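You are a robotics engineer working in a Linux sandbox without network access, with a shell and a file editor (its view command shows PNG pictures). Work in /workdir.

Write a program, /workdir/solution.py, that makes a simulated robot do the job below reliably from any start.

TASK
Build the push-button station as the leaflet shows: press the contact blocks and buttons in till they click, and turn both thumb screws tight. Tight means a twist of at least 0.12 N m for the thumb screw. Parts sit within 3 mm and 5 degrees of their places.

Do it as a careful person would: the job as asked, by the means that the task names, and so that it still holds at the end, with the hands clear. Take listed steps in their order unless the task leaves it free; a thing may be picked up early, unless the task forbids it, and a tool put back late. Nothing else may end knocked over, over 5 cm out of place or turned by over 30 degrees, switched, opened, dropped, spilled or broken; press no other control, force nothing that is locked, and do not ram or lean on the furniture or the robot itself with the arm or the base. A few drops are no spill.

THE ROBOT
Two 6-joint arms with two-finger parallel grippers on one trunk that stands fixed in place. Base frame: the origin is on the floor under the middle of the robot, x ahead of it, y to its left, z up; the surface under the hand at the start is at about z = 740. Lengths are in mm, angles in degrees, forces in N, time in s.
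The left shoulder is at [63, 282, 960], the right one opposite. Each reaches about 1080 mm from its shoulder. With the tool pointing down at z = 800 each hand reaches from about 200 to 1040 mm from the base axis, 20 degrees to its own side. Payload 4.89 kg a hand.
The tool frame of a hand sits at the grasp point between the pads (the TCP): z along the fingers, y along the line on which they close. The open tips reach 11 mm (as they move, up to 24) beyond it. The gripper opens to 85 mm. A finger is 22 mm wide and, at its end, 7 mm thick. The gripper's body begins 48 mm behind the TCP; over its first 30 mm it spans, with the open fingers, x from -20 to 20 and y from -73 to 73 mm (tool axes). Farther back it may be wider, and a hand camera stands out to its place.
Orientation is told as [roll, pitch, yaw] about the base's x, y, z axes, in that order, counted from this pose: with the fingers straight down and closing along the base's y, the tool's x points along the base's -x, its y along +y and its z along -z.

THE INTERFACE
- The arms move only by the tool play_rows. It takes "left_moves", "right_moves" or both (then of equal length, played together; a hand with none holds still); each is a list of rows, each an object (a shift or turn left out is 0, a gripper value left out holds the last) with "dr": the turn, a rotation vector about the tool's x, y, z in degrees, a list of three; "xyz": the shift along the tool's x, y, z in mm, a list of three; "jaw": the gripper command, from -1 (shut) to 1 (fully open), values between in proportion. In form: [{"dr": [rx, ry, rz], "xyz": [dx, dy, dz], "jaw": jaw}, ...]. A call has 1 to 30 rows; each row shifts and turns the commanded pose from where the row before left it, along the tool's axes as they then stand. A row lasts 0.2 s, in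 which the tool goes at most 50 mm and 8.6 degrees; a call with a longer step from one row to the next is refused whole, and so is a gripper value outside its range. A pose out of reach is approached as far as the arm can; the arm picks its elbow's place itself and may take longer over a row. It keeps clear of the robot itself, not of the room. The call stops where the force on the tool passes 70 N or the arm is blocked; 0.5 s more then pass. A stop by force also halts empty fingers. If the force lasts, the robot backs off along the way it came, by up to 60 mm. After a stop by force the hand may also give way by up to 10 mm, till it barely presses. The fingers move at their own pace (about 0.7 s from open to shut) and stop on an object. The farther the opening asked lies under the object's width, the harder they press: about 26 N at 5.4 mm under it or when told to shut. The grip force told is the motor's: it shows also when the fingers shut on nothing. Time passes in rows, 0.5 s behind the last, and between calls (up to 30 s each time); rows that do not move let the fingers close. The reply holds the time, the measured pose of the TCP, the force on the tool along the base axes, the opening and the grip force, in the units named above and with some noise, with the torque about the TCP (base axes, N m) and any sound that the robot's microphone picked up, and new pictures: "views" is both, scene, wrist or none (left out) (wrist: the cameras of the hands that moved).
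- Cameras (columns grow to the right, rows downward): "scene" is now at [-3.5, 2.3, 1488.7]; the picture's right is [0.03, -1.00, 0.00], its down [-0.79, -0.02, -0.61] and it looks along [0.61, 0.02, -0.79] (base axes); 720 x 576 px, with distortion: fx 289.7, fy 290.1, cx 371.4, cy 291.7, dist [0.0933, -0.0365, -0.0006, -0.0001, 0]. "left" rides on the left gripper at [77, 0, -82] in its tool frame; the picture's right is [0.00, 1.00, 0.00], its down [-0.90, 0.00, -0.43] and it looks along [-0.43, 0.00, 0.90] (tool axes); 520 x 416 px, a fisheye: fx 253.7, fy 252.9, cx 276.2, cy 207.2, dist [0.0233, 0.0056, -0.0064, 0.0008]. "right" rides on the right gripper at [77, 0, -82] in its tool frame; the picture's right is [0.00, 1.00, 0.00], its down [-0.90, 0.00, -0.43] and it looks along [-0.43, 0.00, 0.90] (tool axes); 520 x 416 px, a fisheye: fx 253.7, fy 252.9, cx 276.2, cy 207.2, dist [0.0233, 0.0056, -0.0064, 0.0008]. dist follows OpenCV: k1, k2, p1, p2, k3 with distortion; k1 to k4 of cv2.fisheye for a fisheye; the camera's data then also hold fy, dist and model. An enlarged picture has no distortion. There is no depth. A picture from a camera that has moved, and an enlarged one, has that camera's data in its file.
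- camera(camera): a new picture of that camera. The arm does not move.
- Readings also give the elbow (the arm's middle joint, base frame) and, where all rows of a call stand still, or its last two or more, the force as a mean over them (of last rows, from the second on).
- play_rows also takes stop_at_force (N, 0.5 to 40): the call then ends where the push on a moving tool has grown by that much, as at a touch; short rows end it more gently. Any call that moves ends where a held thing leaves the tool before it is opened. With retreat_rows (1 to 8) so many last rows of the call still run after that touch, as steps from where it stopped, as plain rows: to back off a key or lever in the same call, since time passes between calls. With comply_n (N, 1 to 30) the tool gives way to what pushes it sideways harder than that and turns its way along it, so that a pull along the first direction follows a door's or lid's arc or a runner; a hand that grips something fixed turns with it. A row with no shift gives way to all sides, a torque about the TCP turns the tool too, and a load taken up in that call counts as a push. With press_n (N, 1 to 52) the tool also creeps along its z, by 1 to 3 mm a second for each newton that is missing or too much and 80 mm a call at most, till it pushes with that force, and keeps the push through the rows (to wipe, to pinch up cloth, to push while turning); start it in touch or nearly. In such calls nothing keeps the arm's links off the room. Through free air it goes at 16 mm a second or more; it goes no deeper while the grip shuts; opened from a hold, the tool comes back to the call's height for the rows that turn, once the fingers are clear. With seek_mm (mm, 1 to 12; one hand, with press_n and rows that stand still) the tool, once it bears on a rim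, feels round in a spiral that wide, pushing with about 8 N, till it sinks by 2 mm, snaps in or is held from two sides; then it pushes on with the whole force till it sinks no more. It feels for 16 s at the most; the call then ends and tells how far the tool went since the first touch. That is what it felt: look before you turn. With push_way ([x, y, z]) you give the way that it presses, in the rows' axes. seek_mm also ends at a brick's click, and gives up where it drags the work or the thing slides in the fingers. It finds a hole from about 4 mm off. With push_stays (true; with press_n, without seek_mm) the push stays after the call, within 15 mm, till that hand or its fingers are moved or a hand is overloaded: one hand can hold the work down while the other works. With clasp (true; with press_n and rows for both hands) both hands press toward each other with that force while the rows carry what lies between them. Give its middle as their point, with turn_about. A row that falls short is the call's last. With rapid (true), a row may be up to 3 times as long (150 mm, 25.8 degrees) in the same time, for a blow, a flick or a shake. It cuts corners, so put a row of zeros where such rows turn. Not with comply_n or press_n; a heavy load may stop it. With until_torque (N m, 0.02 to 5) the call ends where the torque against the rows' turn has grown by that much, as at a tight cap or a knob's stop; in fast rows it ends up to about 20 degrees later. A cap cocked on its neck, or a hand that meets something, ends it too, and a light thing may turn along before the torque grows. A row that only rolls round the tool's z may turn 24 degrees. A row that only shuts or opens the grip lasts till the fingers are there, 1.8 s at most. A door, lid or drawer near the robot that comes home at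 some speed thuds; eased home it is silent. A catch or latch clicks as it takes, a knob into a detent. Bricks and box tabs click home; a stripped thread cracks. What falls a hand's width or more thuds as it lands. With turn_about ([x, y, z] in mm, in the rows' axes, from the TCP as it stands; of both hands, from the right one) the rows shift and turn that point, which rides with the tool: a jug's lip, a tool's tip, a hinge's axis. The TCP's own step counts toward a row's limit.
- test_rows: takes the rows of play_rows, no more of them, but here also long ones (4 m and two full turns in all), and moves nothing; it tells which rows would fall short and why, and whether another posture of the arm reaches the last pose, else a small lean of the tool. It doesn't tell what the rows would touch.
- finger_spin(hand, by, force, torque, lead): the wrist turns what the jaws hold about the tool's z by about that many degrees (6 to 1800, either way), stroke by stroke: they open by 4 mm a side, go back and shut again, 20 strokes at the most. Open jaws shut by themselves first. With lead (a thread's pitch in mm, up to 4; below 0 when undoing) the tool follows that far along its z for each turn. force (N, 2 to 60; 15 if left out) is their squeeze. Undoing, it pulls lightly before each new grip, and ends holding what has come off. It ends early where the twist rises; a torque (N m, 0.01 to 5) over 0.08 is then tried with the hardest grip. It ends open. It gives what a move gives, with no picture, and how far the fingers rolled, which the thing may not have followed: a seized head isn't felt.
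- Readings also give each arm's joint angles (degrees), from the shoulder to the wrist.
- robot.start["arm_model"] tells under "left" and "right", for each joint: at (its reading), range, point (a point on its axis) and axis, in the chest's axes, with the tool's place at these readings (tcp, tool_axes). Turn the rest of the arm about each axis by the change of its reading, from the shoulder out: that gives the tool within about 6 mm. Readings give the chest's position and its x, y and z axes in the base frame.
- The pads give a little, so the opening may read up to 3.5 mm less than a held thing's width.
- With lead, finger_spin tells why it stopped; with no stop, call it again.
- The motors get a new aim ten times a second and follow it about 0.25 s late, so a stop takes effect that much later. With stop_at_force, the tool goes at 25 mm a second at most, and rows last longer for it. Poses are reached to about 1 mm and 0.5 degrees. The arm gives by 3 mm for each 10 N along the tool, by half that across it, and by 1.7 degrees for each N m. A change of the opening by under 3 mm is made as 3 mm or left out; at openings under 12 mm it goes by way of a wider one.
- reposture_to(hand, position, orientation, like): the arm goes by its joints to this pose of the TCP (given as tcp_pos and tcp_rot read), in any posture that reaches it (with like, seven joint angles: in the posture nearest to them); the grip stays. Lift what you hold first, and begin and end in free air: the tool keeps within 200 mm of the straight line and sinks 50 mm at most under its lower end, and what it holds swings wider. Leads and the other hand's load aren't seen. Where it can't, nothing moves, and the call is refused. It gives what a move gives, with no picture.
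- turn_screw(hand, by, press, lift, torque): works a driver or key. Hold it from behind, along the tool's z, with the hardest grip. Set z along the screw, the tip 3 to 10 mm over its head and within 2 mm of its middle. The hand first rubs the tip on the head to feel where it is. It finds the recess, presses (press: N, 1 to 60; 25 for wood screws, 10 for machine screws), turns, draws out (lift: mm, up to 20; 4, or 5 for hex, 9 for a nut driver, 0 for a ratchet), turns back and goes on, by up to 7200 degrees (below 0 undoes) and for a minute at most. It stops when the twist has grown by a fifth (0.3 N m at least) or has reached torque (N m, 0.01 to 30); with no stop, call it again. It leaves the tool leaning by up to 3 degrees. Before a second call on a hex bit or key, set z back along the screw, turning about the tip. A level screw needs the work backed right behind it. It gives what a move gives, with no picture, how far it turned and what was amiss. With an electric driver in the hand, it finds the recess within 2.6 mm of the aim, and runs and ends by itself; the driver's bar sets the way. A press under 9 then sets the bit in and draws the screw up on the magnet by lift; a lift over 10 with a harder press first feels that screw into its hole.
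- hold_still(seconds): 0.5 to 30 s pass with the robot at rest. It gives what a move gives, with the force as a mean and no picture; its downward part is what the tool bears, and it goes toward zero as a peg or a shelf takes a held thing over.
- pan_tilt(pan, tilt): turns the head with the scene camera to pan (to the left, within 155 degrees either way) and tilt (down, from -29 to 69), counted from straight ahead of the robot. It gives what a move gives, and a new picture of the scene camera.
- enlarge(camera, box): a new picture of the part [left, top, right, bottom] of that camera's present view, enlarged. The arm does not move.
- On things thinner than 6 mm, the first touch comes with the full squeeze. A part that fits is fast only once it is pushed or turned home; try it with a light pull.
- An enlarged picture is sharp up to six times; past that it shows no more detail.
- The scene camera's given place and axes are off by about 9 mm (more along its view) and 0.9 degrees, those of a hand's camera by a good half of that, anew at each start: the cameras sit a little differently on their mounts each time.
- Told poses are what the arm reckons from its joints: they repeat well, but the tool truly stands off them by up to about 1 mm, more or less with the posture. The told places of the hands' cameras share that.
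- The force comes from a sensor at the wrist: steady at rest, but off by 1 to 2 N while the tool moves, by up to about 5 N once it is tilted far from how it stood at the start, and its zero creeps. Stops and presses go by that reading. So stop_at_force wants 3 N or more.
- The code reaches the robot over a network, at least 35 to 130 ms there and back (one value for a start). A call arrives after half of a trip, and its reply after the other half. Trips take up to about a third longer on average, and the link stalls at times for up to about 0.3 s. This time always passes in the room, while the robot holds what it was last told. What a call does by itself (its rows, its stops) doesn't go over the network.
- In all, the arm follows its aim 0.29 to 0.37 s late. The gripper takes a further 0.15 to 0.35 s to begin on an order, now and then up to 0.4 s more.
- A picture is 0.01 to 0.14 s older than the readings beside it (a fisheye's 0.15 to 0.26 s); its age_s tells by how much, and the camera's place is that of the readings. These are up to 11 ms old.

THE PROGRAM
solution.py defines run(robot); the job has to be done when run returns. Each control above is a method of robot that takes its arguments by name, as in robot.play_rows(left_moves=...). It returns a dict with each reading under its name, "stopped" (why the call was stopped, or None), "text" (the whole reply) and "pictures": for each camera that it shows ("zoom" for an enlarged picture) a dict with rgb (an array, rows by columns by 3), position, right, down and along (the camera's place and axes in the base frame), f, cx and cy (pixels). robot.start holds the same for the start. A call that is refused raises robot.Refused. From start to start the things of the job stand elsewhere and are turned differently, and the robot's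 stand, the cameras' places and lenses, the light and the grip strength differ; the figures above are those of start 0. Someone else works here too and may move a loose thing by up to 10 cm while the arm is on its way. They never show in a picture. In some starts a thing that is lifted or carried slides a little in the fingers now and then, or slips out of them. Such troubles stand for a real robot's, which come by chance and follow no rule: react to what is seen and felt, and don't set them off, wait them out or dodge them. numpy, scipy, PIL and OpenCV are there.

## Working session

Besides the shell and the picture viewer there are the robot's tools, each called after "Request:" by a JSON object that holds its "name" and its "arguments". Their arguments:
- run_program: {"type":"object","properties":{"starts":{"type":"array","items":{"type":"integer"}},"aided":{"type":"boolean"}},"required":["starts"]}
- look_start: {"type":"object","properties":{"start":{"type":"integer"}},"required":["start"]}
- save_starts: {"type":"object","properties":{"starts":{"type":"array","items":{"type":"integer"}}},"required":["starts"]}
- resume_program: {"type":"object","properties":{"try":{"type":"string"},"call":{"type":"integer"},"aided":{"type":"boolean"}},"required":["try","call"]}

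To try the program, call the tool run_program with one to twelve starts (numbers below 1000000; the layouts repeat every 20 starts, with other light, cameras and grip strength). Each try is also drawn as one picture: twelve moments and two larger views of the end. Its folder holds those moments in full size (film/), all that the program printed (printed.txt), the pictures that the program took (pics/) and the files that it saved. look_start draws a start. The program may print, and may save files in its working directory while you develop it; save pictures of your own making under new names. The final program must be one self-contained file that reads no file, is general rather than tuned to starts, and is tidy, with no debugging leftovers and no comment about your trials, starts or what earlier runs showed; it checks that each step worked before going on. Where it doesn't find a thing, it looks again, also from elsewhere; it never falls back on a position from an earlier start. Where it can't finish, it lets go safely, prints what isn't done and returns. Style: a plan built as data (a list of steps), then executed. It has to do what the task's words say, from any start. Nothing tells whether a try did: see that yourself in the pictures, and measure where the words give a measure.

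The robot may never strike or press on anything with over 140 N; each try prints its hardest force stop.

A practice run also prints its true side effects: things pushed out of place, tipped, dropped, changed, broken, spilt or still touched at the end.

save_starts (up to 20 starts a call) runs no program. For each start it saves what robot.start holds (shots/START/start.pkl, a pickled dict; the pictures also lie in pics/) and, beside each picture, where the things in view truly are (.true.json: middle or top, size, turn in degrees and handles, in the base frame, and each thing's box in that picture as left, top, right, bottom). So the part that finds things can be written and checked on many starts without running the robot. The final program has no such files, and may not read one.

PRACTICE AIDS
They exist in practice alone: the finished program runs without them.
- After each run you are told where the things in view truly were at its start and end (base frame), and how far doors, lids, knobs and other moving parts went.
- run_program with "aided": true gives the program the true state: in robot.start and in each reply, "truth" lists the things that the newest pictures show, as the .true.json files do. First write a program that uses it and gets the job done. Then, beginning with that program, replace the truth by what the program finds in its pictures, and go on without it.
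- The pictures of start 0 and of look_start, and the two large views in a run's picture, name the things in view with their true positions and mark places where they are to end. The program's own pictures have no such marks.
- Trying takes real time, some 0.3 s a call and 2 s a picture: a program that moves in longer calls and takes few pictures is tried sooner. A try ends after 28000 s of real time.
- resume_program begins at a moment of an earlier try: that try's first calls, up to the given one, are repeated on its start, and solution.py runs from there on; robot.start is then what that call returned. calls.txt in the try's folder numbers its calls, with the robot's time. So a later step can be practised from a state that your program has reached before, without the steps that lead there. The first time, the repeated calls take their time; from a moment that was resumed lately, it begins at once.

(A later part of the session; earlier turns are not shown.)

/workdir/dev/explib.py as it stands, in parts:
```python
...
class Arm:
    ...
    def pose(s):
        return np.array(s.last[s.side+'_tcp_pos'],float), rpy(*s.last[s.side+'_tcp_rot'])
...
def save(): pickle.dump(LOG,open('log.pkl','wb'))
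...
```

Request:
{"name": "run_program", "arguments": {"starts": [1,2,3,4,8,15], "aided": true}}

```text
start 1: the program ran to its end; ended at 45 s after 30 calls; force stops 0; side effects: none; picture: runs/007_start1/film.png
truly, at the start (base frame, mm): station base middle [478.0, 136.0, 762.0], turned -160.0 degrees; station lid middle [641.0, -153.0, 753.0], turned -117.0 degrees; contact block middle [489.0, -52.0, 747.0], turned -70.0 degrees; push button middle [409.0, -199.0, 756.0], turned 112.0 degrees; contact block middle [602.0, 319.0, 747.0], turned 107.0 degrees; push button middle [403.0, -106.0, 756.0], turned 141.0 degrees; contact block middle [479.0, 267.0, 747.0], turned 2.0 degrees; push button middle [554.0, 21.0, 756.0], turned -174.0 degrees; contact block middle [435.0, 317.0, 747.0], turned -99.0 degrees; mushroom button middle [503.0, -115.0, 762.0], turned -72.0 degrees; thumb screw middle [713.0, 219.0, 759.0], turned 68.0 degrees; thumb screw middle [694.0, 172.0, 759.0], turned 68.0 degrees; screw stand middle [703.0, 196.0, 750.0], turned -112.0 degrees; leaflet middle [864.0, -47.0, 873.0], turned -92.0 degrees; shipping label middle [613.0, -530.0, 815.0], turned -90.0 degrees; label feeder middle [651.0, -530.0, 777.0], turned -90.0 degrees
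truly, at the end (base frame, mm): station base middle [478.0, 136.0, 762.0], turned -160.0 degrees; station lid middle [641.0, -153.0, 753.0], turned -117.0 degrees; contact block middle [489.0, -52.0, 747.0], turned -70.0 degrees; push button middle [409.0, -199.0, 756.0], turned 112.0 degrees; contact block middle [602.0, 319.0, 747.0], turned 107.0 degrees; push button middle [403.0, -106.0, 756.0], turned 141.0 degrees; contact block middle [479.0, 267.0, 747.0], turned 2.0 degrees; push button middle [554.0, 21.0, 756.0], turned -174.0 degrees; contact block middle [435.0, 317.0, 747.0], turned -99.0 degrees; mushroom button middle [503.0, -115.0, 762.0], turned -72.0 degrees; thumb screw middle [713.0, 219.0, 759.0], turned 68.0 degrees; thumb screw middle [694.0, 172.0, 759.0], turned 68.0 degrees; sensor box middle [390.0, -568.0, 758.0], turned -90.0 degrees; shipping carton left bottom flap middle [390.0, -720.0, 748.0], turned to 0.0 degrees (shut 90.0, open 0.0); shipping carton front bottom flap middle [386.0, -755.0, 742.0], turned to 0.0 degrees (shut 90.0, open 0.0); shipping carton left wall middle [475.0, -720.0, 748.0], turned to 2.0 degrees (shut 90.0, open 0.0)
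truly, parts that move: shipping carton left bottom flap turns from 90 (shut) to 0 (open) degrees: 0 at the start, 0 to 0 on the way, 0 at the end; shipping carton front bottom flap turns from 90 (shut) to 0 (open) degrees: 0 at the start, 0 to 0 on the way, 0 at the end; shipping carton left wall turns from 90 (shut) to 0 (open) degrees: 2 at the start, 2 to 2 on the way, 2 at the end
left go [ 330.  640. 1080.] err [-0.2 -0.2 -0.4] [ 0.2  0.1 -0.1] F [1.2, -0.3, -1.1] w 85.3 t 2.9 [-61.9, -23.5, 0.0, 117.5, 93.9, 89.8, -26.8] {}
right go [ 330. -640. 1080.] err [ 0.1 -0.4  0.1] [-0.1  0.2 -0.2] F [0.4, 0.6, -0.1] w 85.3 t 6.5 [-61.8, -23.3, 0.0, 117.4, 93.9, 90.0, -27.0] {}
left go [ 606.2 -153.   905.8] err [-0.8  -0.7   0.02] [ 0.1  0.2 -0. ] F [0.8, 0.2, -0.5] w 85.3 t 12.8 [36.6, 45.6, 0.0, 60.5, 106.1, 89.8, 36.7] {}
left go [451.8 136.  896.7] err [ 0.1  -1.1   0.28] [ 0.2  0.1 -0.1] F [0.4, 0.2, -0.7] w 85.3 t 15.5 [19.9, 7.7, 0.0, 120.4, 128.1, 89.8, 19.9] {}
left go [484.3 -52.  836.6] err [ 0.   -0.7   0.63] [ 0.   0.2 -0.1] F [0.8, 1.2, -0.6] w 85.3 t 17.5 [35.9, 30.6, 0.0, 98.3, 128.8, 89.9, 35.9] {}
left go [708.3 219.  848.6] err [ 0.3  -0.7   0.83] [ 0.1  0.2 -0.1] F [0.2, 0.7, 0.0] w 85.3 t 20.2 [5.8, 34.5, 0.0, 89.3, 123.7, 89.9, 5.9] {}
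left go [ 450.  200. 1000.] err [0.  0.5 0.1] [ 0.1 -0.1 -0.1] F [0.8, 0.9, 0.1] w 85.3 t 22.5 [11.9, -5.3, 0.0, 116.4, 111.3, 89.9, 12.0] {}
left go [ 330.  640. 1080.] err [ 0.1 -0.2  0. ] [ 0.1 -0.1  0. ] F [-0.2, -0.6, -0.3] w 85.3 t 25.6 [-61.8, -23.5, 0.0, 117.6, 94.1, 89.9, -26.8] {}
right go [ 606.2 -153.   905.8] err [-0.4  -0.1  -0.38] [0. 0. 0.] F [-0.3, 0.2, 0.0] w 85.3 t 29.4 [13.3, 22.0, 0.0, 99.8, 121.8, 90.0, 13.3] {}
right go [451.8 136.  896.7] err [-0.4  -0.4   0.18] [ 0.  -0.1  0. ] F [0.4, -0.1, -0.3] w 85.3 t 32.0 [43.5, 31.2, 0.0, 86.9, 118.1, 90.1, 43.5] {}
right go [ 404.3 -199.   845.6] err [ 0.   -0.9   0.53] [-0.2 -0.1 -0. ] F [0.9, 0.6, 0.0] w 85.3 t 34.6 [13.4, 3.8, 0.0, 135.3, 139.2, 89.8, 13.3] {}
right go [ 398.3 -106.   845.6] err [-0.3  -0.7   0.03] [ 0.  -0.1  0. ] F [0.5, -0.2, -0.1] w 85.3 t 36.3 [25.9, 10.5, 0.0, 127.3, 137.8, 90.0, 25.9] {}
right go [549.3  21.  845.6] err [-0.4  -0.6   0.13] [0. 0. 0.] F [0.6, -0.1, 0.3] w 85.3 t 38.3 [30.2, 32.4, 0.0, 93.7, 126.1, 90.0, 30.2] {}
right go [ 494.  -115.   860.6] err [-0.1 -0.7  0.7] [-0.2 -0.1 -0. ] F [0.6, 0.7, -0.6] w 85.3 t 40.2 [20.3, 16.7, 0.0, 115.6, 132.5, 89.9, 20.3] {}
right go [ 450. -200. 1000.] err [ 0.4 -1.   0. ] [-0.3 -0.2 -0. ] F [0.4, 0.1, -0.3] w 85.3 t 41.9 [11.7, -5.4, 0.0, 116.5, 111.4, 89.8, 11.7] {}
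right go [ 330. -640. 1080.] err [-0.1 -0.6  1.1] [-0.  -0.2 -0.3] F [0.2, 0.3, -0.3] w 85.3 t 44.9 [-61.9, -23.5, 0.0, 117.5, 94.1, 89.9, -27.2] {}

start 2: the program ran to its end; ended at 42 s after 30 calls; force stops 0; side effects: none; picture: runs/007_start2/film.png
truly, at the start (base frame, mm): station base middle [525.0, 35.0, 762.0], turned -91.0 degrees; station lid middle [400.0, -60.0, 753.0], turned 115.0 degrees; contact block middle [646.0, 74.0, 747.0], turned -105.0 degrees; push button middle [612.0, -20.0, 756.0], turned 147.0 degrees; contact block middle [540.0, 389.0, 747.0], turned -59.0 degrees; push button middle [491.0, -336.0, 756.0], turned 139.0 degrees; contact block middle [622.0, 150.0, 747.0], turned -65.0 degrees; push button middle [523.0, -258.0, 756.0], turned 81.0 degrees; contact block middle [528.0, 246.0, 747.0], turned -27.0 degrees; mushroom button middle [344.0, -311.0, 762.0], turned -146.0 degrees; thumb screw middle [655.0, 334.0, 759.0], turned 58.0 degrees; thumb screw middle [629.0, 291.0, 759.0], turned 58.0 degrees; screw stand middle [642.0, 313.0, 750.0], turned -122.0 degrees; shipping label middle [613.0, -530.0, 815.0], turned -90.0 degrees; leaflet middle [843.0, -2.0, 873.0], turned -84.0 degrees; label feeder middle [651.0, -530.0, 777.0], turned -90.0 degrees
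truly, at the end (base frame, mm): station base middle [525.0, 35.0, 762.0], turned -91.0 degrees; station lid middle [400.0, -60.0, 753.0], turned 115.0 degrees; contact block middle [646.0, 74.0, 747.0], turned -105.0 degrees; push button middle [612.0, -20.0, 756.0], turned 147.0 degrees; contact block middle [540.0, 389.0, 747.0], turned -59.0 degrees; push button middle [491.0, -336.0, 756.0], turned 139.0 degrees; contact block middle [622.0, 150.0, 747.0], turned -65.0 degrees; push button middle [523.0, -258.0, 756.0], turned 81.0 degrees; contact block middle [528.0, 246.0, 747.0], turned -27.0 degrees; mushroom button middle [344.0, -311.0, 762.0], turned -146.0 degrees; thumb screw middle [655.0, 334.0, 759.0], turned 58.0 degrees; thumb screw middle [629.0, 291.0, 759.0], turned 58.0 degrees; sensor box middle [390.0, -568.0, 758.0], turned -90.0 degrees; shipping carton left bottom flap middle [390.0, -720.0, 748.0], turned to 0.0 degrees (shut 90.0, open 0.0); shipping carton front bottom flap middle [386.0, -755.0, 742.0], turned to 0.0 degrees (shut 90.0, open 0.0); stick box middle [390.0, -475.0, 754.0], turned -90.0 degrees
truly, parts that move: shipping carton left bottom flap turns from 90 (shut) to 0 (open) degrees: 0 at the start, 0 to 0 on the way, 0 at the end; shipping carton front bottom flap turns from 90 (shut) to 0 (open) degrees: 0 at the start, 0 to 0 on the way, 0 at the end
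left go [ 330.  640. 1080.] err [-1.  -0.4 -0.3] [ 0.2 -0.1  0. ] F [-0.2, 0.0, -0.6] w 85.0 t 3.3 [-62.0, -23.8, 0.0, 117.8, 94.1, 89.8, -27.1] {}
right go [ 330. -640. 1080.] err [-0.5  0.2  0.8] [-0.2  0.2 -0.1] F [-0.3, 0.2, 0.0] w 85.0 t 6.6 [-61.9, -23.5, 0.0, 117.4, 93.6, 89.9, -27.0] {}
left go [365.2 -60.  905.8] err [ 0.2  -0.3   1.22] [ 0.   0.1 -0.1] F [-0.5, 1.0, 0.3] w 85.0 t 12.2 [43.9, 17.4, 0.0, 106.2, 123.4, 90.0, 44.0] {}
left go [498.8  35.  896.7] err [0.6  0.3  0.78] [ 0.1  0.2 -0.1] F [-0.3, -0.4, -0.4] w 85.0 t 14.1 [27.9, 19.9, 0.0, 104.3, 124.0, 89.9, 28.0] {}
left go [641.3  74.  836.6] err [0.5  0.   1.63] [ 0.   0.1 -0.1] F [0.2, 0.8, -0.6] w 85.0 t 15.9 [19.3, 35.1, 0.0, 90.3, 125.3, 89.9, 19.4] {}
left go [650.3 334.  848.6] err [ 0.2  -0.2   1.33] [ 0.1  0.1 -0.1] F [0.3, -0.2, -0.2] w 85.0 t 18.1 [-4.7, 25.3, 0.0, 104.8, 130.0, 89.9, -4.6] {}
left go [ 450.  200. 1000.] err [-0.3  0.1  1.1] [ 0.   0.  -0.1] F [0.0, 0.2, 0.0] w 85.0 t 20.6 [12.0, -5.3, 0.0, 116.2, 111.0, 90.0, 12.1] {}
left go [ 330.  640. 1080.] err [ 0.  -0.1  1.2] [ 0.2 -0.3  0.1] F [-0.2, -0.1, -0.2] w 85.0 t 23.5 [-62.0, -23.7, 0.0, 117.5, 94.0, 89.7, -27.2] {}
right go [365.2 -60.  905.8] err [-0.7   0.1   1.02] [ 0.1 -0.1  0.1] F [0.0, -0.5, 0.1] w 85.0 t 27.2 [33.4, 5.2, 0.0, 121.6, 126.8, 90.1, 33.5] {}
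right go [498.8  35.  896.7] err [ 0.4  -0.5   0.48] [ 0.  -0.1  0.2] F [-0.2, -0.4, -0.3] w 85.0 t 29.0 [33.8, 25.5, 0.0, 95.9, 121.5, 90.1, 33.9] {}
right go [607.3 -20.  845.6] err [ 0.2  -0.8   1.13] [ 0.  -0.1  0.2] F [-0.3, -0.1, 0.0] w 85.0 t 30.6 [24.7, 34.5, 0.0, 90.0, 124.6, 90.0, 24.9] {}
right go [ 486.3 -336.   845.6] err [-0.1  -0.1   0.73] [-0.1 -0.1  0.2] F [0.1, 0.4, -0.2] w 85.0 t 33.2 [-6.9, 7.1, 0.0, 131.4, 138.6, 89.9, -6.7] {}
right go [ 518.3 -258.   845.6] err [ 0.5  -0.7   0.83] [ 0.  -0.1  0.2] F [-0.6, -0.4, -0.2] w 85.0 t 34.6 [3.4, 13.3, 0.0, 123.4, 136.8, 90.0, 3.6] {}
right go [ 335.  -311.   860.6] err [0.4 0.2 1. ] [-0.1 -0.2  0.2] F [0.4, 0.1, -0.4] w 85.0 t 36.6 [-5.4, -17.7, 0.0, 149.5, 132.1, 89.9, -5.2] {}
right go [ 450. -200. 1000.] err [0.5 0.  1.5] [ 0.1 -0.1  0.2] F [-0.4, 0.2, -0.1] w 85.0 t 38.6 [12.1, -5.2, 0.0, 116.1, 111.0, 90.1, 12.2] {}
right go [ 330. -640. 1080.] err [0.  0.  2.4] [-0.1 -0.   0. ] F [-0.5, 0.3, 0.3] w 85.0 t 41.5 [-61.9, -23.5, 0.0, 117.2, 93.7, 89.9, -26.9] {}

start 3: the program ran to its end; ended at 42 s after 28 calls; force stops 0; side effects: none; picture: runs/007_start3/film.png
truly, at the start (base frame, mm): station base middle [601.0, -58.0, 762.0], turned -174.0 degrees; station lid middle [642.0, -261.0, 753.0], turned 164.0 degrees; contact block middle [482.0, 332.0, 747.0], turned -107.0 degrees; push button middle [417.0, -201.0, 756.0], turned -40.0 degrees; contact block middle [661.0, 173.0, 747.0], turned 52.0 degrees; push button middle [418.0, -106.0, 756.0], turned 174.0 degrees; contact block middle [482.0, 116.0, 747.0], turned -173.0 degrees; push button middle [431.0, -52.0, 756.0], turned 83.0 degrees; contact block middle [735.0, 93.0, 747.0], turned -104.0 degrees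; mushroom button middle [395.0, -394.0, 762.0], turned 27.0 degrees; thumb screw middle [644.0, 95.0, 759.0], turned 119.0 degrees; thumb screw middle [668.0, 51.0, 759.0], turned 119.0 degrees; screw stand middle [656.0, 73.0, 750.0], turned -61.0 degrees; leaflet middle [910.0, -26.0, 873.0], turned -88.0 degrees; shipping label middle [663.0, -630.0, 815.0], turned -90.0 degrees; stick box middle [440.0, -575.0, 754.0], turned -90.0 degrees
truly, at the end (base frame, mm): station base middle [601.0, -58.0, 762.0], turned -174.0 degrees; station lid middle [642.0, -261.0, 753.0], turned 164.0 degrees; contact block middle [482.0, 332.0, 747.0], turned -107.0 degrees; push button middle [417.0, -201.0, 756.0], turned -40.0 degrees; contact block middle [661.0, 173.0, 747.0], turned 52.0 degrees; push button middle [418.0, -106.0, 756.0], turned 174.0 degrees; contact block middle [482.0, 116.0, 747.0], turned -173.0 degrees; push button middle [431.0, -52.0, 756.0], turned 83.0 degrees; contact block middle [735.0, 93.0, 747.0], turned -104.0 degrees; mushroom button middle [395.0, -394.0, 762.0], turned 27.0 degrees; thumb screw middle [644.0, 95.0, 759.0], turned 119.0 degrees; thumb screw middle [668.0, 51.0, 759.0], turned 119.0 degrees; sensor box middle [440.0, -668.0, 758.0], turned -90.0 degrees; stick box middle [440.0, -575.0, 754.0], turned -90.0 degrees; shipping carton left bottom flap middle [440.0, -820.0, 748.0], turned to 0.0 degrees (shut 90.0, open 0.0); wrist camera middle [553.0, -620.0, 758.0], turned -86.0 degrees
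truly, parts that move: shipping carton left bottom flap turns from 90 (shut) to 0 (open) degrees: 0 at the start, 0 to 0 on the way, 0 at the end
left go [ 330.  640. 1080.] err [ 0.3  0.5 -0.5] [ 0.  -0.1  0.1] F [-0.2, -0.7, 0.0] w 85.2 t 4.0 [-61.8, -23.5, 0.0, 117.7, 94.2, 89.9, -26.9] {}
right go [ 330. -640. 1080.] err [-0.3  0.   0.2] [ 0.2  0.2 -0.1] F [0.5, 0.0, 0.3] w 85.2 t 6.6 [-61.7, -23.4, 0.0, 117.5, 94.0, 90.3, -26.7] {}
left go [574.8 -58.  896.7] err [-0.7  -0.4  -0.52] [-0.2  0.1  0.1] F [-0.3, 0.1, -0.3] w 85.2 t 12.3 [32.0, 34.2, 0.0, 82.1, 116.0, 90.1, 31.9] {}
left go [477.3 332.  836.6] err [ 0.1   0.2  -0.57] [0.  0.  0.1] F [0.1, -0.7, 0.1] w 85.2 t 15.4 [-6.4, 7.7, 0.0, 133.0, 140.6, 90.0, -6.5] {}
left go [639.3  95.  848.6] err [ 0.2  -0.8  -0.67] [-0.1  0.1  0.1] F [-0.7, -0.2, 0.0] w 85.2 t 18.0 [17.7, 33.0, 0.0, 92.3, 125.1, 90.1, 17.7] {}
left go [ 450.  200. 1000.] err [ 0.2 -0.2 -1.3] [ 0.1 -0.1  0. ] F [-0.5, -0.3, 0.2] w 85.2 t 20.2 [12.0, -5.1, 0.0, 116.5, 111.5, 90.0, 12.0] {}
left go [ 330.  640. 1080.] err [ 1.2 -0.3 -0.5] [ 0.1 -0.3  0. ] F [-0.2, -0.1, 0.0] w 85.2 t 23.2 [-61.8, -23.6, 0.0, 117.7, 94.3, 89.8, -26.8] {}
right go [ 607.2 -261.   905.8] err [-1.    0.6  -0.08] [-0.1  0.1  0.1] F [0.3, -1.1, 0.5] w 85.2 t 26.6 [2.6, 17.4, 0.0, 106.3, 123.7, 89.9, 2.7] {}
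right go [574.8 -58.  896.7] err [-1.1  -0.2  -0.12] [0.1 0.1 0.1] F [0.2, -0.4, -0.4] w 85.2 t 28.7 [22.8, 25.2, 0.0, 96.5, 121.5, 90.0, 22.9] {}
right go [ 412.3 -201.   845.6] err [-0.9   0.1   1.03] [-0.   0.1  0.1] F [1.2, -0.3, -0.2] w 85.2 t 30.8 [13.0, 4.6, 0.0, 134.2, 138.8, 90.0, 13.1] {}
right go [ 413.3 -106.   845.6] err [-0.9   0.2   0.63] [0.1 0.1 0.1] F [-0.2, -0.8, 0.2] w 85.2 t 32.5 [25.2, 11.8, 0.0, 125.4, 137.0, 90.0, 25.3] {}
right go [426.3 -52.  845.6] err [-1.   -0.6   0.63] [0.1 0.1 0.1] F [0.4, -1.2, 0.2] w 85.2 t 34.0 [30.2, 17.0, 0.0, 118.1, 135.0, 90.0, 30.3] {}
right go [ 386.  -394.   860.6] err [-0.2 -0.2  0.5] [-0.1  0.1  0.1] F [0.4, 0.2, -0.5] w 85.2 t 36.7 [-19.8, -11.2, 0.0, 145.4, 134.2, 89.9, -19.7] {}
right go [ 450. -200. 1000.] err [-0.2 -0.6  0.3] [0.2 0.1 0.1] F [0.4, -0.7, -0.3] w 85.2 t 38.9 [12.0, -5.2, 0.0, 116.2, 110.9, 90.2, 12.1] {}
right go [ 330. -640. 1080.] err [-0.1 -0.8  0.3] [-0.1  0.1  0. ] F [0.3, -0.5, 0.0] w 85.2 t 41.9 [-61.9, -23.4, 0.0, 117.4, 93.9, 89.9, -27.0] {}

start 4: the program ran to its end; ended at 42 s after 28 calls; force stops 0; side effects: none; picture: runs/007_start4/film.png
truly, at the start (base frame, mm): station base middle [582.0, 70.0, 762.0], turned -92.0 degrees; station lid middle [742.0, 202.0, 753.0], turned -86.0 degrees; contact block middle [672.0, -9.0, 747.0], turned -91.0 degrees; push button middle [540.0, -203.0, 756.0], turned 111.0 degrees; contact block middle [501.0, 337.0, 747.0], turned -37.0 degrees; push button middle [499.0, 26.0, 756.0], turned -150.0 degrees; contact block middle [399.0, 238.0, 747.0], turned 37.0 degrees; push button middle [671.0, -248.0, 756.0], turned 82.0 degrees; contact block middle [664.0, 308.0, 747.0], turned -87.0 degrees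; mushroom button middle [550.0, -141.0, 762.0], turned -98.0 degrees; thumb screw middle [604.0, 295.0, 759.0], turned 74.0 degrees; thumb screw middle [590.0, 247.0, 759.0], turned 74.0 degrees; screw stand middle [597.0, 271.0, 750.0], turned -106.0 degrees; stick box middle [440.0, -425.0, 754.0], turned -90.0 degrees; shipping label middle [663.0, -480.0, 815.0], turned -90.0 degrees; wrist camera middle [553.0, -470.0, 758.0], turned -86.0 degrees
truly, at the end (base frame, mm): station base middle [582.0, 70.0, 762.0], turned -92.0 degrees; station lid middle [742.0, 202.0, 753.0], turned -86.0 degrees; contact block middle [672.0, -9.0, 747.0], turned -91.0 degrees; push button middle [540.0, -203.0, 756.0], turned 111.0 degrees; contact block middle [501.0, 337.0, 747.0], turned -37.0 degrees; push button middle [499.0, 26.0, 756.0], turned -150.0 degrees; contact block middle [399.0, 238.0, 747.0], turned 37.0 degrees; push button middle [671.0, -248.0, 756.0], turned 82.0 degrees; contact block middle [664.0, 308.0, 747.0], turned -87.0 degrees; mushroom button middle [550.0, -141.0, 762.0], turned -98.0 degrees; thumb screw middle [604.0, 295.0, 759.0], turned 74.0 degrees; thumb screw middle [590.0, 247.0, 759.0], turned 74.0 degrees; shipping carton left bottom flap middle [440.0, -670.0, 748.0], turned to 0.0 degrees (shut 90.0, open 0.0); shipping carton front bottom flap middle [436.0, -705.0, 742.0], turned to 0.0 degrees (shut 90.0, open 0.0); sensor box middle [440.0, -518.0, 758.0], turned -90.0 degrees; shipping carton left wall middle [525.0, -670.0, 748.0], turned to 2.0 degrees (shut 90.0, open 0.0)
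truly, parts that move: shipping carton left bottom flap turns from 90 (shut) to 0 (open) degrees: 0 at the start, 0 to 0 on the way, 0 at the end; shipping carton front bottom flap turns from 90 (shut) to 0 (open) degrees: 0 at the start, 0 to 0 on the way, 0 at the end; shipping carton left wall turns from 90 (shut) to 0 (open) degrees: 2 at the start, 2 to 2 on the way, 2 at the end
left go [ 330.  640. 1080.] err [-0.7 -0.6 -0.2] [0.2 0.2 0.2] F [0.0, -0.2, 0.4] w 85.2 t 3.0 [-61.9, -23.5, 0.0, 117.5, 93.7, 89.9, -27.2] {}
right go [ 330. -640. 1080.] err [-0.4  0.2  0.1] [-0.  -0.3 -0.1] F [1.4, 0.3, 0.8] w 85.2 t 6.2 [-61.9, -23.8, 0.0, 117.8, 94.3, 89.8, -27.0] {}
left go [707.2 202.  905.8] err [-0.9  -0.1   0.22] [-0.2  0.  -0.1] F [-0.1, 0.3, 0.1] w 85.2 t 11.4 [7.4, 31.0, 0.0, 85.7, 116.7, 90.2, 7.5] {}
left go [555.8  70.  896.7] err [-0.3   0.4   1.38] [-0.2 -0.1 -0.2] F [0.5, -0.1, 0.0] w 85.2 t 13.4 [22.5, 22.5, 0.0, 100.4, 122.9, 90.2, 22.7] {}
left go [667.3  -9.  836.6] err [-0.3  -0.5   1.13] [-0.2  0.  -0.1] F [-0.4, -0.2, 0.2] w 85.2 t 15.4 [24.9, 42.9, 0.0, 76.3, 119.1, 90.2, 25.1] {}
left go [599.3 295.  848.6] err [ 0.   -0.1   1.13] [-0.1 -0.1 -0.2] F [0.6, -0.7, 0.1] w 85.2 t 17.9 [-0.9, 20.5, 0.0, 112.3, 133.0, 90.1, -0.7] {}
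left go [ 450.  200. 1000.] err [0.1 0.  0.2] [-0.2 -0.2 -0.2] F [-0.1, 0.1, 0.0] w 85.2 t 20.0 [12.2, -5.2, 0.0, 116.4, 111.3, 90.3, 12.3] {}
left go [ 330.  640. 1080.] err [-0.8  0.   1.1] [ 0.1 -0.  -0. ] F [0.4, 0.0, -0.6] w 85.2 t 23.0 [-61.9, -23.6, 0.0, 117.4, 93.8, 90.0, -26.9] {}
right go [555.8  70.  896.7] err [ 0.4   0.5  -0.92] [0.3 0.1 0.3] F [1.6, -0.7, 0.2] w 85.2 t 27.6 [33.6, 33.6, 0.0, 83.0, 116.4, 90.1, 33.9] {}
right go [ 535.3 -203.   845.6] err [ 0.1  -0.3  -0.17] [0.2 0.1 0.3] F [0.1, 0.4, 0.1] w 85.2 t 30.1 [9.7, 17.6, 0.0, 117.4, 134.9, 90.1, 10.0] {}
right go [494.3  26.  845.6] err [ 0.8   0.1  -0.77] [0.2 0.1 0.3] F [1.6, -0.3, 0.2] w 85.2 t 32.3 [33.3, 28.7, 0.0, 100.1, 128.6, 90.1, 33.6] {}
right go [ 666.3 -248.   845.6] err [ 0.6  -0.3  -0.27] [0.2 0.1 0.3] F [1.5, 0.6, 0.5] w 85.2 t 35.0 [3.6, 29.5, 0.0, 98.7, 128.0, 90.2, 3.9] {}
right go [ 541.  -141.   860.6] err [ 0.7  0.2 -0.4] [0.2 0.1 0.3] F [1.4, 0.1, -0.2] w 85.2 t 36.9 [16.3, 20.0, 0.0, 111.0, 130.8, 90.2, 16.6] {}
right go [ 450. -200. 1000.] err [ 0.8 -0.3 -0.7] [ 0.1 -0.1  0.3] F [1.3, 0.3, -0.3] w 85.2 t 38.6 [12.0, -5.1, 0.0, 116.3, 111.3, 90.1, 12.3] {}
right go [ 330. -640. 1080.] err [0.5 0.  0.3] [-0.1 -0.   0.1] F [1.0, 0.0, 0.0] w 85.2 t 41.6 [-61.7, -23.5, 0.0, 117.5, 94.0, 89.9, -26.6] {}

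start 8: the program ran to its end; ended at 43 s after 30 calls; force stops 0; side effects: none; picture: runs/007_start8/film.png
truly, at the start (base frame, mm): station base middle [447.0, 61.0, 762.0], turned 85.0 degrees; station lid middle [565.0, -8.0, 753.0], turned 91.0 degrees; contact block middle [648.0, 169.0, 747.0], turned -44.0 degrees; push button middle [373.0, -248.0, 756.0], turned -46.0 degrees; contact block middle [498.0, 366.0, 747.0], turned -75.0 degrees; push button middle [534.0, -382.0, 756.0], turned -82.0 degrees; contact block middle [326.0, 192.0, 747.0], turned 0.0 degrees; push button middle [328.0, -65.0, 756.0], turned -38.0 degrees; contact block middle [597.0, 241.0, 747.0], turned -134.0 degrees; mushroom button middle [574.0, -290.0, 762.0], turned -68.0 degrees; thumb screw middle [525.0, 294.0, 759.0], turned 71.0 degrees; thumb screw middle [509.0, 246.0, 759.0], turned 71.0 degrees; shipping label middle [563.0, -580.0, 815.0], turned -90.0 degrees; label feeder middle [601.0, -580.0, 777.0], turned -90.0 degrees; leaflet middle [803.0, 49.0, 873.0], turned -89.0 degrees; screw stand middle [517.0, 270.0, 750.0], turned -109.0 degrees
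truly, at the end (base frame, mm): station base middle [447.0, 61.0, 762.0], turned 85.0 degrees; station lid middle [565.0, -8.0, 753.0], turned 91.0 degrees; contact block middle [648.0, 169.0, 747.0], turned -44.0 degrees; push button middle [373.0, -248.0, 756.0], turned -46.0 degrees; contact block middle [498.0, 366.0, 747.0], turned -75.0 degrees; push button middle [534.0, -382.0, 756.0], turned -82.0 degrees; contact block middle [326.0, 192.0, 747.0], turned 0.0 degrees; push button middle [328.0, -65.0, 756.0], turned -38.0 degrees; contact block middle [597.0, 241.0, 747.0], turned -134.0 degrees; mushroom button middle [574.0, -290.0, 762.0], turned -68.0 degrees; thumb screw middle [525.0, 294.0, 759.0], turned 71.0 degrees; thumb screw middle [509.0, 246.0, 759.0], turned 71.0 degrees; sensor box middle [340.0, -618.0, 758.0], turned -90.0 degrees; stick box middle [340.0, -525.0, 754.0], turned -90.0 degrees; wrist camera middle [453.0, -570.0, 758.0], turned -86.0 degrees; shipping carton left bottom flap middle [340.0, -770.0, 748.0], turned to 0.0 degrees (shut 90.0, open 0.0)
truly, parts that move: shipping carton left bottom flap turns from 90 (shut) to 0 (open) degrees: 0 at the start, 0 to 0 on the way, 0 at the end; shipping carton left top flap turns from 90 (shut) to 0 (open) degrees: 0 at the start, 0 to 0 on the way, 0 at the end
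left go [ 330.  640. 1080.] err [-0.2 -0.3 -0.9] [ 0.1 -0.2  0. ] F [0.4, 0.1, 0.3] w 85.1 t 3.6 [-62.0, -23.7, 0.0, 117.8, 94.2, 89.8, -26.9] {}
right go [ 330. -640. 1080.] err [-0.4 -0.3 -0.4] [-0.2 -0.1 -0.2] F [0.4, 0.2, 0.4] w 85.1 t 6.5 [-62.1, -23.6, 0.0, 117.7, 94.1, 89.8, -27.2] {}
left go [530.2  -8.  905.8] err [-0.5  -0.8  -0.38] [-0.2  0.1  0. ] F [0.1, 0.8, 0.0] w 85.1 t 11.8 [30.3, 25.5, 0.0, 94.5, 119.8, 90.2, 30.3] {}
left go [420.8  61.  896.7] err [-0.6   0.   -0.32] [-0.1  0.   0. ] F [0.8, 1.0, 0.4] w 85.1 t 13.4 [29.7, 10.9, 0.0, 116.7, 127.5, 90.1, 29.7] {}
left go [643.3 169.  836.6] err [-0.4  -0.3  -0.07] [-0.2  0.1  0. ] F [0.3, -0.1, 0.2] w 85.1 t 15.6 [11.2, 30.6, 0.0, 98.4, 128.9, 90.1, 11.2] {}
left go [520.3 294.  848.6] err [-0.2  -0.4   0.13] [-0.1  0.   0. ] F [0.4, 0.2, -0.2] w 85.1 t 17.4 [-0.9, 12.1, 0.0, 124.6, 136.7, 90.1, -0.9] {}
left go [ 450.  200. 1000.] err [ 0.1  0.3 -0.5] [-0.2 -0.1 -0. ] F [0.7, 0.6, -0.3] w 85.1 t 19.2 [12.1, -5.2, 0.0, 116.4, 111.2, 90.3, 12.1] {}
left go [ 330.  640. 1080.] err [0.4 0.2 0.3] [-0.   0.1  0.2] F [0.1, 0.2, -0.5] w 85.1 t 22.1 [-61.7, -23.4, 0.0, 117.4, 94.0, 90.0, -26.9] {}
right go [530.2  -8.  905.8] err [-0.9  -0.3  -0.68] [0.3 0.2 0.1] F [0.1, -0.6, 0.2] w 85.1 t 26.3 [28.9, 24.2, 0.0, 96.5, 120.4, 90.2, 29.0] {}
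right go [420.8  61.  896.7] err [-0.9  -0.6  -0.72] [0.2 0.1 0.1] F [0.6, -0.3, 0.3] w 85.1 t 27.9 [40.3, 22.0, 0.0, 101.4, 123.2, 90.1, 40.5] {}
right go [ 368.3 -248.   845.6] err [-0.9   0.   -0.27] [0.2 0.1 0.1] F [0.1, 0.2, 0.4] w 85.1 t 30.4 [7.0, -4.1, 0.0, 143.1, 138.9, 90.1, 7.1] {}
right go [ 529.3 -382.   845.6] err [-0.4  -0.2   0.03] [-0.1 -0.   0.1] F [-0.3, 0.0, 0.4] w 85.1 t 32.5 [-12.0, 11.6, 0.0, 125.8, 137.5, 89.9, -11.9] {}
right go [323.3 -65.  845.6] err [-0.9  -0.5  -0.67] [ 0.  -0.1  0.1] F [0.6, -0.5, 0.1] w 85.1 t 35.2 [35.8, 8.2, 0.0, 130.4, 138.6, 90.0, 35.9] {}
right go [ 565.  -290.   860.6] err [-0.5  0.2 -0.6] [-0.1 -0.   0.1] F [-0.3, -0.1, 0.1] w 85.1 t 37.8 [-0.5, 15.9, 0.0, 117.0, 132.9, 89.9, -0.4] {}
right go [ 450. -200. 1000.] err [-0.8 -0.5 -0.6] [ 0.  -0.2  0.1] F [-0.3, -0.3, 0.3] w 85.1 t 39.7 [12.0, -5.4, 0.0, 116.6, 111.4, 90.0, 12.1] {}
right go [ 330. -640. 1080.] err [-0.4 -0.6 -0.3] [-0.2 -0.2 -0.1] F [0.3, -0.1, 0.3] w 85.1 t 42.6 [-62.1, -23.7, 0.0, 117.7, 94.2, 89.7, -27.3] {}

start 15: the program ran to its end; ended at 43 s after 30 calls; force stops 0; side effects: none; picture: runs/007_start15/film.png
truly, at the start (base frame, mm): station base middle [308.0, -69.0, 762.0], turned -82.0 degrees; station lid middle [549.0, -13.0, 753.0], turned -79.0 degrees; contact block middle [405.0, 164.0, 747.0], turned 127.0 degrees; push button middle [356.0, -317.0, 756.0], turned 176.0 degrees; contact block middle [608.0, 257.0, 747.0], turned 165.0 degrees; push button middle [407.0, -91.0, 756.0], turned -118.0 degrees; contact block middle [328.0, 101.0, 747.0], turned 121.0 degrees; push button middle [489.0, -382.0, 756.0], turned -15.0 degrees; contact block middle [254.0, 178.0, 747.0], turned -3.0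 degrees; mushroom button middle [354.0, -247.0, 762.0], turned 141.0 degrees; thumb screw middle [436.0, 299.0, 759.0], turned 76.0 degrees; thumb screw middle [425.0, 251.0, 759.0], turned 76.0 degrees; shipping label middle [513.0, -580.0, 815.0], turned -90.0 degrees; label feeder middle [551.0, -580.0, 777.0], turned -90.0 degrees; wrist camera middle [403.0, -570.0, 758.0], turned -86.0 degrees; leaflet middle [771.0, -21.0, 873.0], turned -89.0 degrees
truly, at the end (base frame, mm): station base middle [308.0, -69.0, 762.0], turned -82.0 degrees; station lid middle [549.0, -13.0, 753.0], turned -79.0 degrees; contact block middle [405.0, 164.0, 747.0], turned 127.0 degrees; push button middle [356.0, -317.0, 756.0], turned 176.0 degrees; contact block middle [608.0, 257.0, 747.0], turned 165.0 degrees; push button middle [407.0, -91.0, 756.0], turned -118.0 degrees; contact block middle [328.0, 101.0, 747.0], turned 121.0 degrees; push button middle [489.0, -382.0, 756.0], turned -15.0 degrees; contact block middle [254.0, 178.0, 747.0], turned -3.0 degrees; mushroom button middle [354.0, -247.0, 762.0], turned 141.0 degrees; thumb screw middle [436.0, 299.0, 759.0], turned 76.0 degrees; thumb screw middle [425.0, 251.0, 759.0], turned 76.0 degrees; sensor box middle [290.0, -618.0, 758.0], turned -90.0 degrees; shipping label middle [513.0, -580.0, 815.0], turned -90.0 degrees; wrist camera middle [403.0, -570.0, 758.0], turned -86.0 degrees; stick box middle [290.0, -525.0, 754.0], turned -90.0 degrees
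left go [ 330.  640. 1080.] err [ 0.3  0.2 -0.5] [0.  0.  0.1] F [0.7, -0.5, -0.3] w 85.1 t 3.8 [-61.7, -23.4, 0.0, 117.6, 94.1, 90.0, -26.8] {}
right go [ 330. -640. 1080.] err [-0.3 -0.6 -0.2] [-0.2  0.1  0.1] F [0.4, 0.8, -0.2] w 85.1 t 5.9 [-62.0, -23.4, 0.0, 117.5, 93.9, 89.9, -26.8] {}
left go [514.2 -13.  905.8] err [-0.9  -1.1  -0.18] [ 0.1 -0.1  0. ] F [0.6, 0.2, -0.5] w 85.1 t 11.4 [31.4, 24.4, 0.0, 96.2, 120.7, 90.0, 31.4] {}
left go [281.8 -69.  896.7] err [-0.1  -0.1   0.18] [ 0.1 -0.2  0. ] F [0.6, 0.3, -0.1] w 85.1 t 13.7 [51.2, 14.2, 0.0, 112.4, 126.8, 90.1, 51.2] {}
left go [400.3 164.  836.6] err [-0.3  -0.2   0.43] [ 0.2 -0.1  0. ] F [0.5, 0.1, -0.2] w 85.1 t 16.0 [18.5, 7.3, 0.0, 133.2, 140.8, 89.9, 18.6] {}
left go [431.3 299.  848.6] err [-0.2  -0.1   0.23] [ 0.2 -0.2  0. ] F [0.6, -0.6, -0.8] w 85.1 t 17.9 [-2.1, 0.9, 0.0, 137.8, 138.8, 89.8, -2.1] {}
left go [ 450.  200. 1000.] err [-1.  -0.3  0.3] [ 0.  -0.2  0. ] F [0.8, 0.8, -0.3] w 85.1 t 19.8 [12.1, -5.4, 0.0, 116.5, 111.3, 90.0, 12.1] {}
left go [ 330.  640. 1080.] err [-0.3 -0.2  0.2] [ 0.4 -0.  -0. ] F [0.4, 0.3, -0.6] w 85.1 t 22.8 [-62.1, -23.6, 0.0, 117.5, 93.8, 89.7, -27.1] {}
right go [514.2 -13.  905.8] err [-0.6   0.5   0.22] [ 0.1 -0.1  0.2] F [-0.1, 0.3, -0.6] w 85.1 t 27.0 [29.3, 22.2, 0.0, 99.4, 121.7, 90.2, 29.5] {}
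right go [281.8 -69.  896.7] err [-0.3   0.4  -0.02] [ 0.  -0.2  0.2] F [0.3, -0.3, -0.5] w 85.1 t 29.2 [39.0, -1.7, 0.0, 130.6, 129.1, 90.2, 39.2] {}
right go [ 351.3 -317.   845.6] err [-0.1  -0.2   0.33] [-0.1  0.1  0.1] F [0.4, 0.2, -0.7] w 85.1 t 31.5 [-6.3, -11.9, 0.0, 149.1, 137.2, 89.9, -6.2] {}
right go [402.3 -91.  845.6] err [-0.2   1.   -0.17] [-0.   0.1  0.1] F [0.3, -0.6, -0.3] w 85.1 t 33.8 [27.5, 12.2, 0.0, 125.0, 137.1, 90.0, 27.7] {}
right go [ 484.3 -382.   845.6] err [-0.2   0.3   0.43] [-0.1  0.1  0.1] F [-0.3, 0.2, -0.8] w 85.1 t 36.3 [-13.2, 6.2, 0.0, 132.5, 138.6, 90.0, -13.0] {}
right go [ 345.  -247.   860.6] err [-0.4 -0.1  0.3] [0.  0.  0.2] F [0.1, 0.1, -0.5] w 85.1 t 38.4 [7.5, -10.0, 0.0, 144.7, 134.7, 90.0, 7.7] {}
right go [ 450. -200. 1000.] err [-0.4  0.3  0. ] [-0.   0.1  0.1] F [-0.3, -0.2, -0.7] w 85.1 t 40.4 [12.0, -5.2, 0.0, 116.3, 111.0, 90.0, 12.2] {}
right go [ 330. -640. 1080.] err [ 0.2 -0.3  0.3] [-0.  -0.1 -0.1] F [-0.1, 0.6, -0.4] w 85.1 t 43.4 [-61.8, -23.5, 0.0, 117.5, 94.1, 90.0, -26.9] {}
```

```bash
cd /workdir; ls runs
```

```text
002_start0
003_start0
004_start0
005_start0
006_start0
007_start1
007_start15
007_start2
007_start3
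007_start4
007_start8
```

```bash
cd /workdir; python3 - <<'EOF'
import pickle, sys
sys.path.insert(0,'dev')
from PIL import Image
W=Image.new('RGB',(720*2,470*3))
for k,s in enumerate([1,2,3,4,8,15]):
    L=pickle.load(open(f'runs/007_start{s}/log.pkl','rb'))
    p=L[1]['pic']; im=Image.fromarray(p['rgb']); print(im.size,p['f'],p['cx'],p['cy'],p['position'],L[0]['pic']['f'])
    W.paste(im.resize((588,470)),((k%2)*588,(k//2)*470))
W.crop((0,0,1176,1410)).save('pics/m.png')
EOF
```

```text
(720, 579) 515.8 361.9 306.9 [  -6.6    0.  1485.1] 317.8
(720, 579) 580.3 361.9 307.1 [-6.5000e+00  1.0000e-01  1.4852e+03] 359.7
(720, 579) 542.0 361.9 307.0 [  -6.6   -0.  1485.1] 334.9
(720, 579) 543.5 362.0 307.0 [-6.5000e+00 -2.0000e-01  1.4852e+03] 335.9
(720, 579) 573.6 361.9 307.1 [-6.5000e+00  2.0000e-01  1.4852e+03] 355.3
(720, 579) 567.0 361.9 307.1 [  -6.5   -0.  1485.2] 351.1
```

View /workdir/pics/m.png

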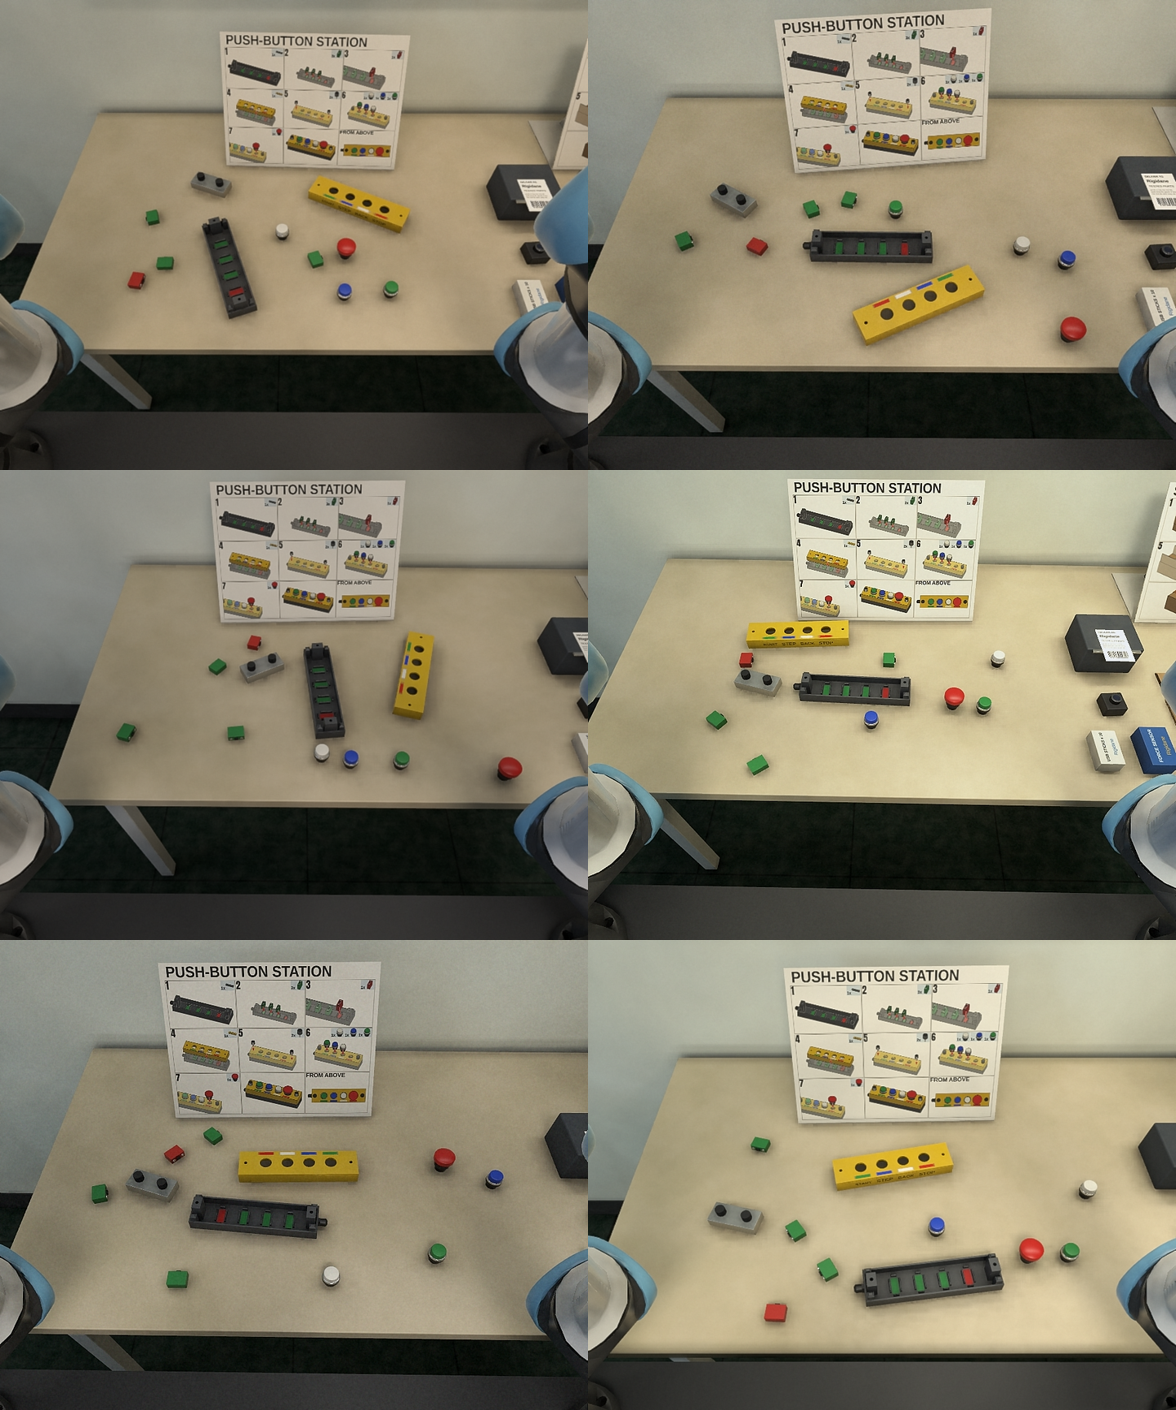

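```bash
cd /workdir
python3 - <<'EOF'
import pickle, sys, numpy as np, cv2
from PIL import Image
def proj(p,X):
    d=np.array(X,float)-p['position']; z=d@p['along']
    return p['cx']+p['f']*(d@p['right'])/z, p['cy']+p['f']*(d@p['down'])/z
rows=[]
for s in [1,3,4,15]:
    L=pickle.load(open(f'runs/007_start{s}/log.pkl','rb'))
    for e in L:
        im=e['pic']['rgb'].astype(float)
        med=np.median(im[im.shape[0]//4:im.shape[0]*5//8].reshape(-1,3),axis=0) if e['tag'] in('scenezoom',) else np.median(im[:100].reshape(-1,3),axis=0)
        if e['tag'] in('scenezoom','contact block','station base','mushroom button'): print(s,e['side'],e['tag'],med,(med/med[0]).round(2))
    pick=[e for e in L if e['side']=='left' and e['tag'] in('station base','thumb screw')]+[e for e in L if e['tag']=='push button'][-1:]+[e for e in L if e['tag']=='station lid'][:1]
    rows.append(np.hstack([cv2.resize(e['pic']['rgb'],(330,330),interpolation=cv2.INTER_AREA) for e in pick]))
Image.fromarray(np.vstack(rows)).save('pics/m.png')
EOF
```

```text
1 scene scenezoom [157. 141. 113.] [1.   0.9  0.72]
1 left station base [159. 151. 125.] [1.   0.95 0.79]
1 left contact block [154. 146. 118.] [1.   0.95 0.77]
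1 right station base [181. 160. 128.] [1.   0.88 0.71]
1 right mushroom button [162. 141. 110.] [1.   0.87 0.68]
3 scene scenezoom [141. 130. 108.] [1.   0.92 0.77]
3 left station base [143. 128. 102.] [1.   0.9  0.71]
3 left contact block [154. 139. 111.] [1.   0.9  0.72]
3 right station base [99. 94. 76.] [1.   0.95 0.77]
3 right mushroom button [84. 79. 64.] [1.   0.94 0.76]
4 scene scenezoom [194. 180. 142.] [1.   0.93 0.73]
4 left station base [222. 198. 152.] [1.   0.89 0.68]
4 left contact block [225. 200. 152.] [1.   0.89 0.68]
4 right station base [182. 162. 124.] [1.   0.89 0.68]
4 right mushroom button [154. 136. 102.] [1.   0.88 0.66]
15 scene scenezoom [188. 174. 138.] [1.   0.93 0.73]
15 left station base [51. 49. 42.] [1.   0.96 0.82]
15 left contact block [187. 176. 139.] [1.   0.94 0.74]
15 right station base [43. 41. 34.] [1.   0.95 0.79]
15 right mushroom button [146. 133. 101.] [1.   0.91 0.69]
```

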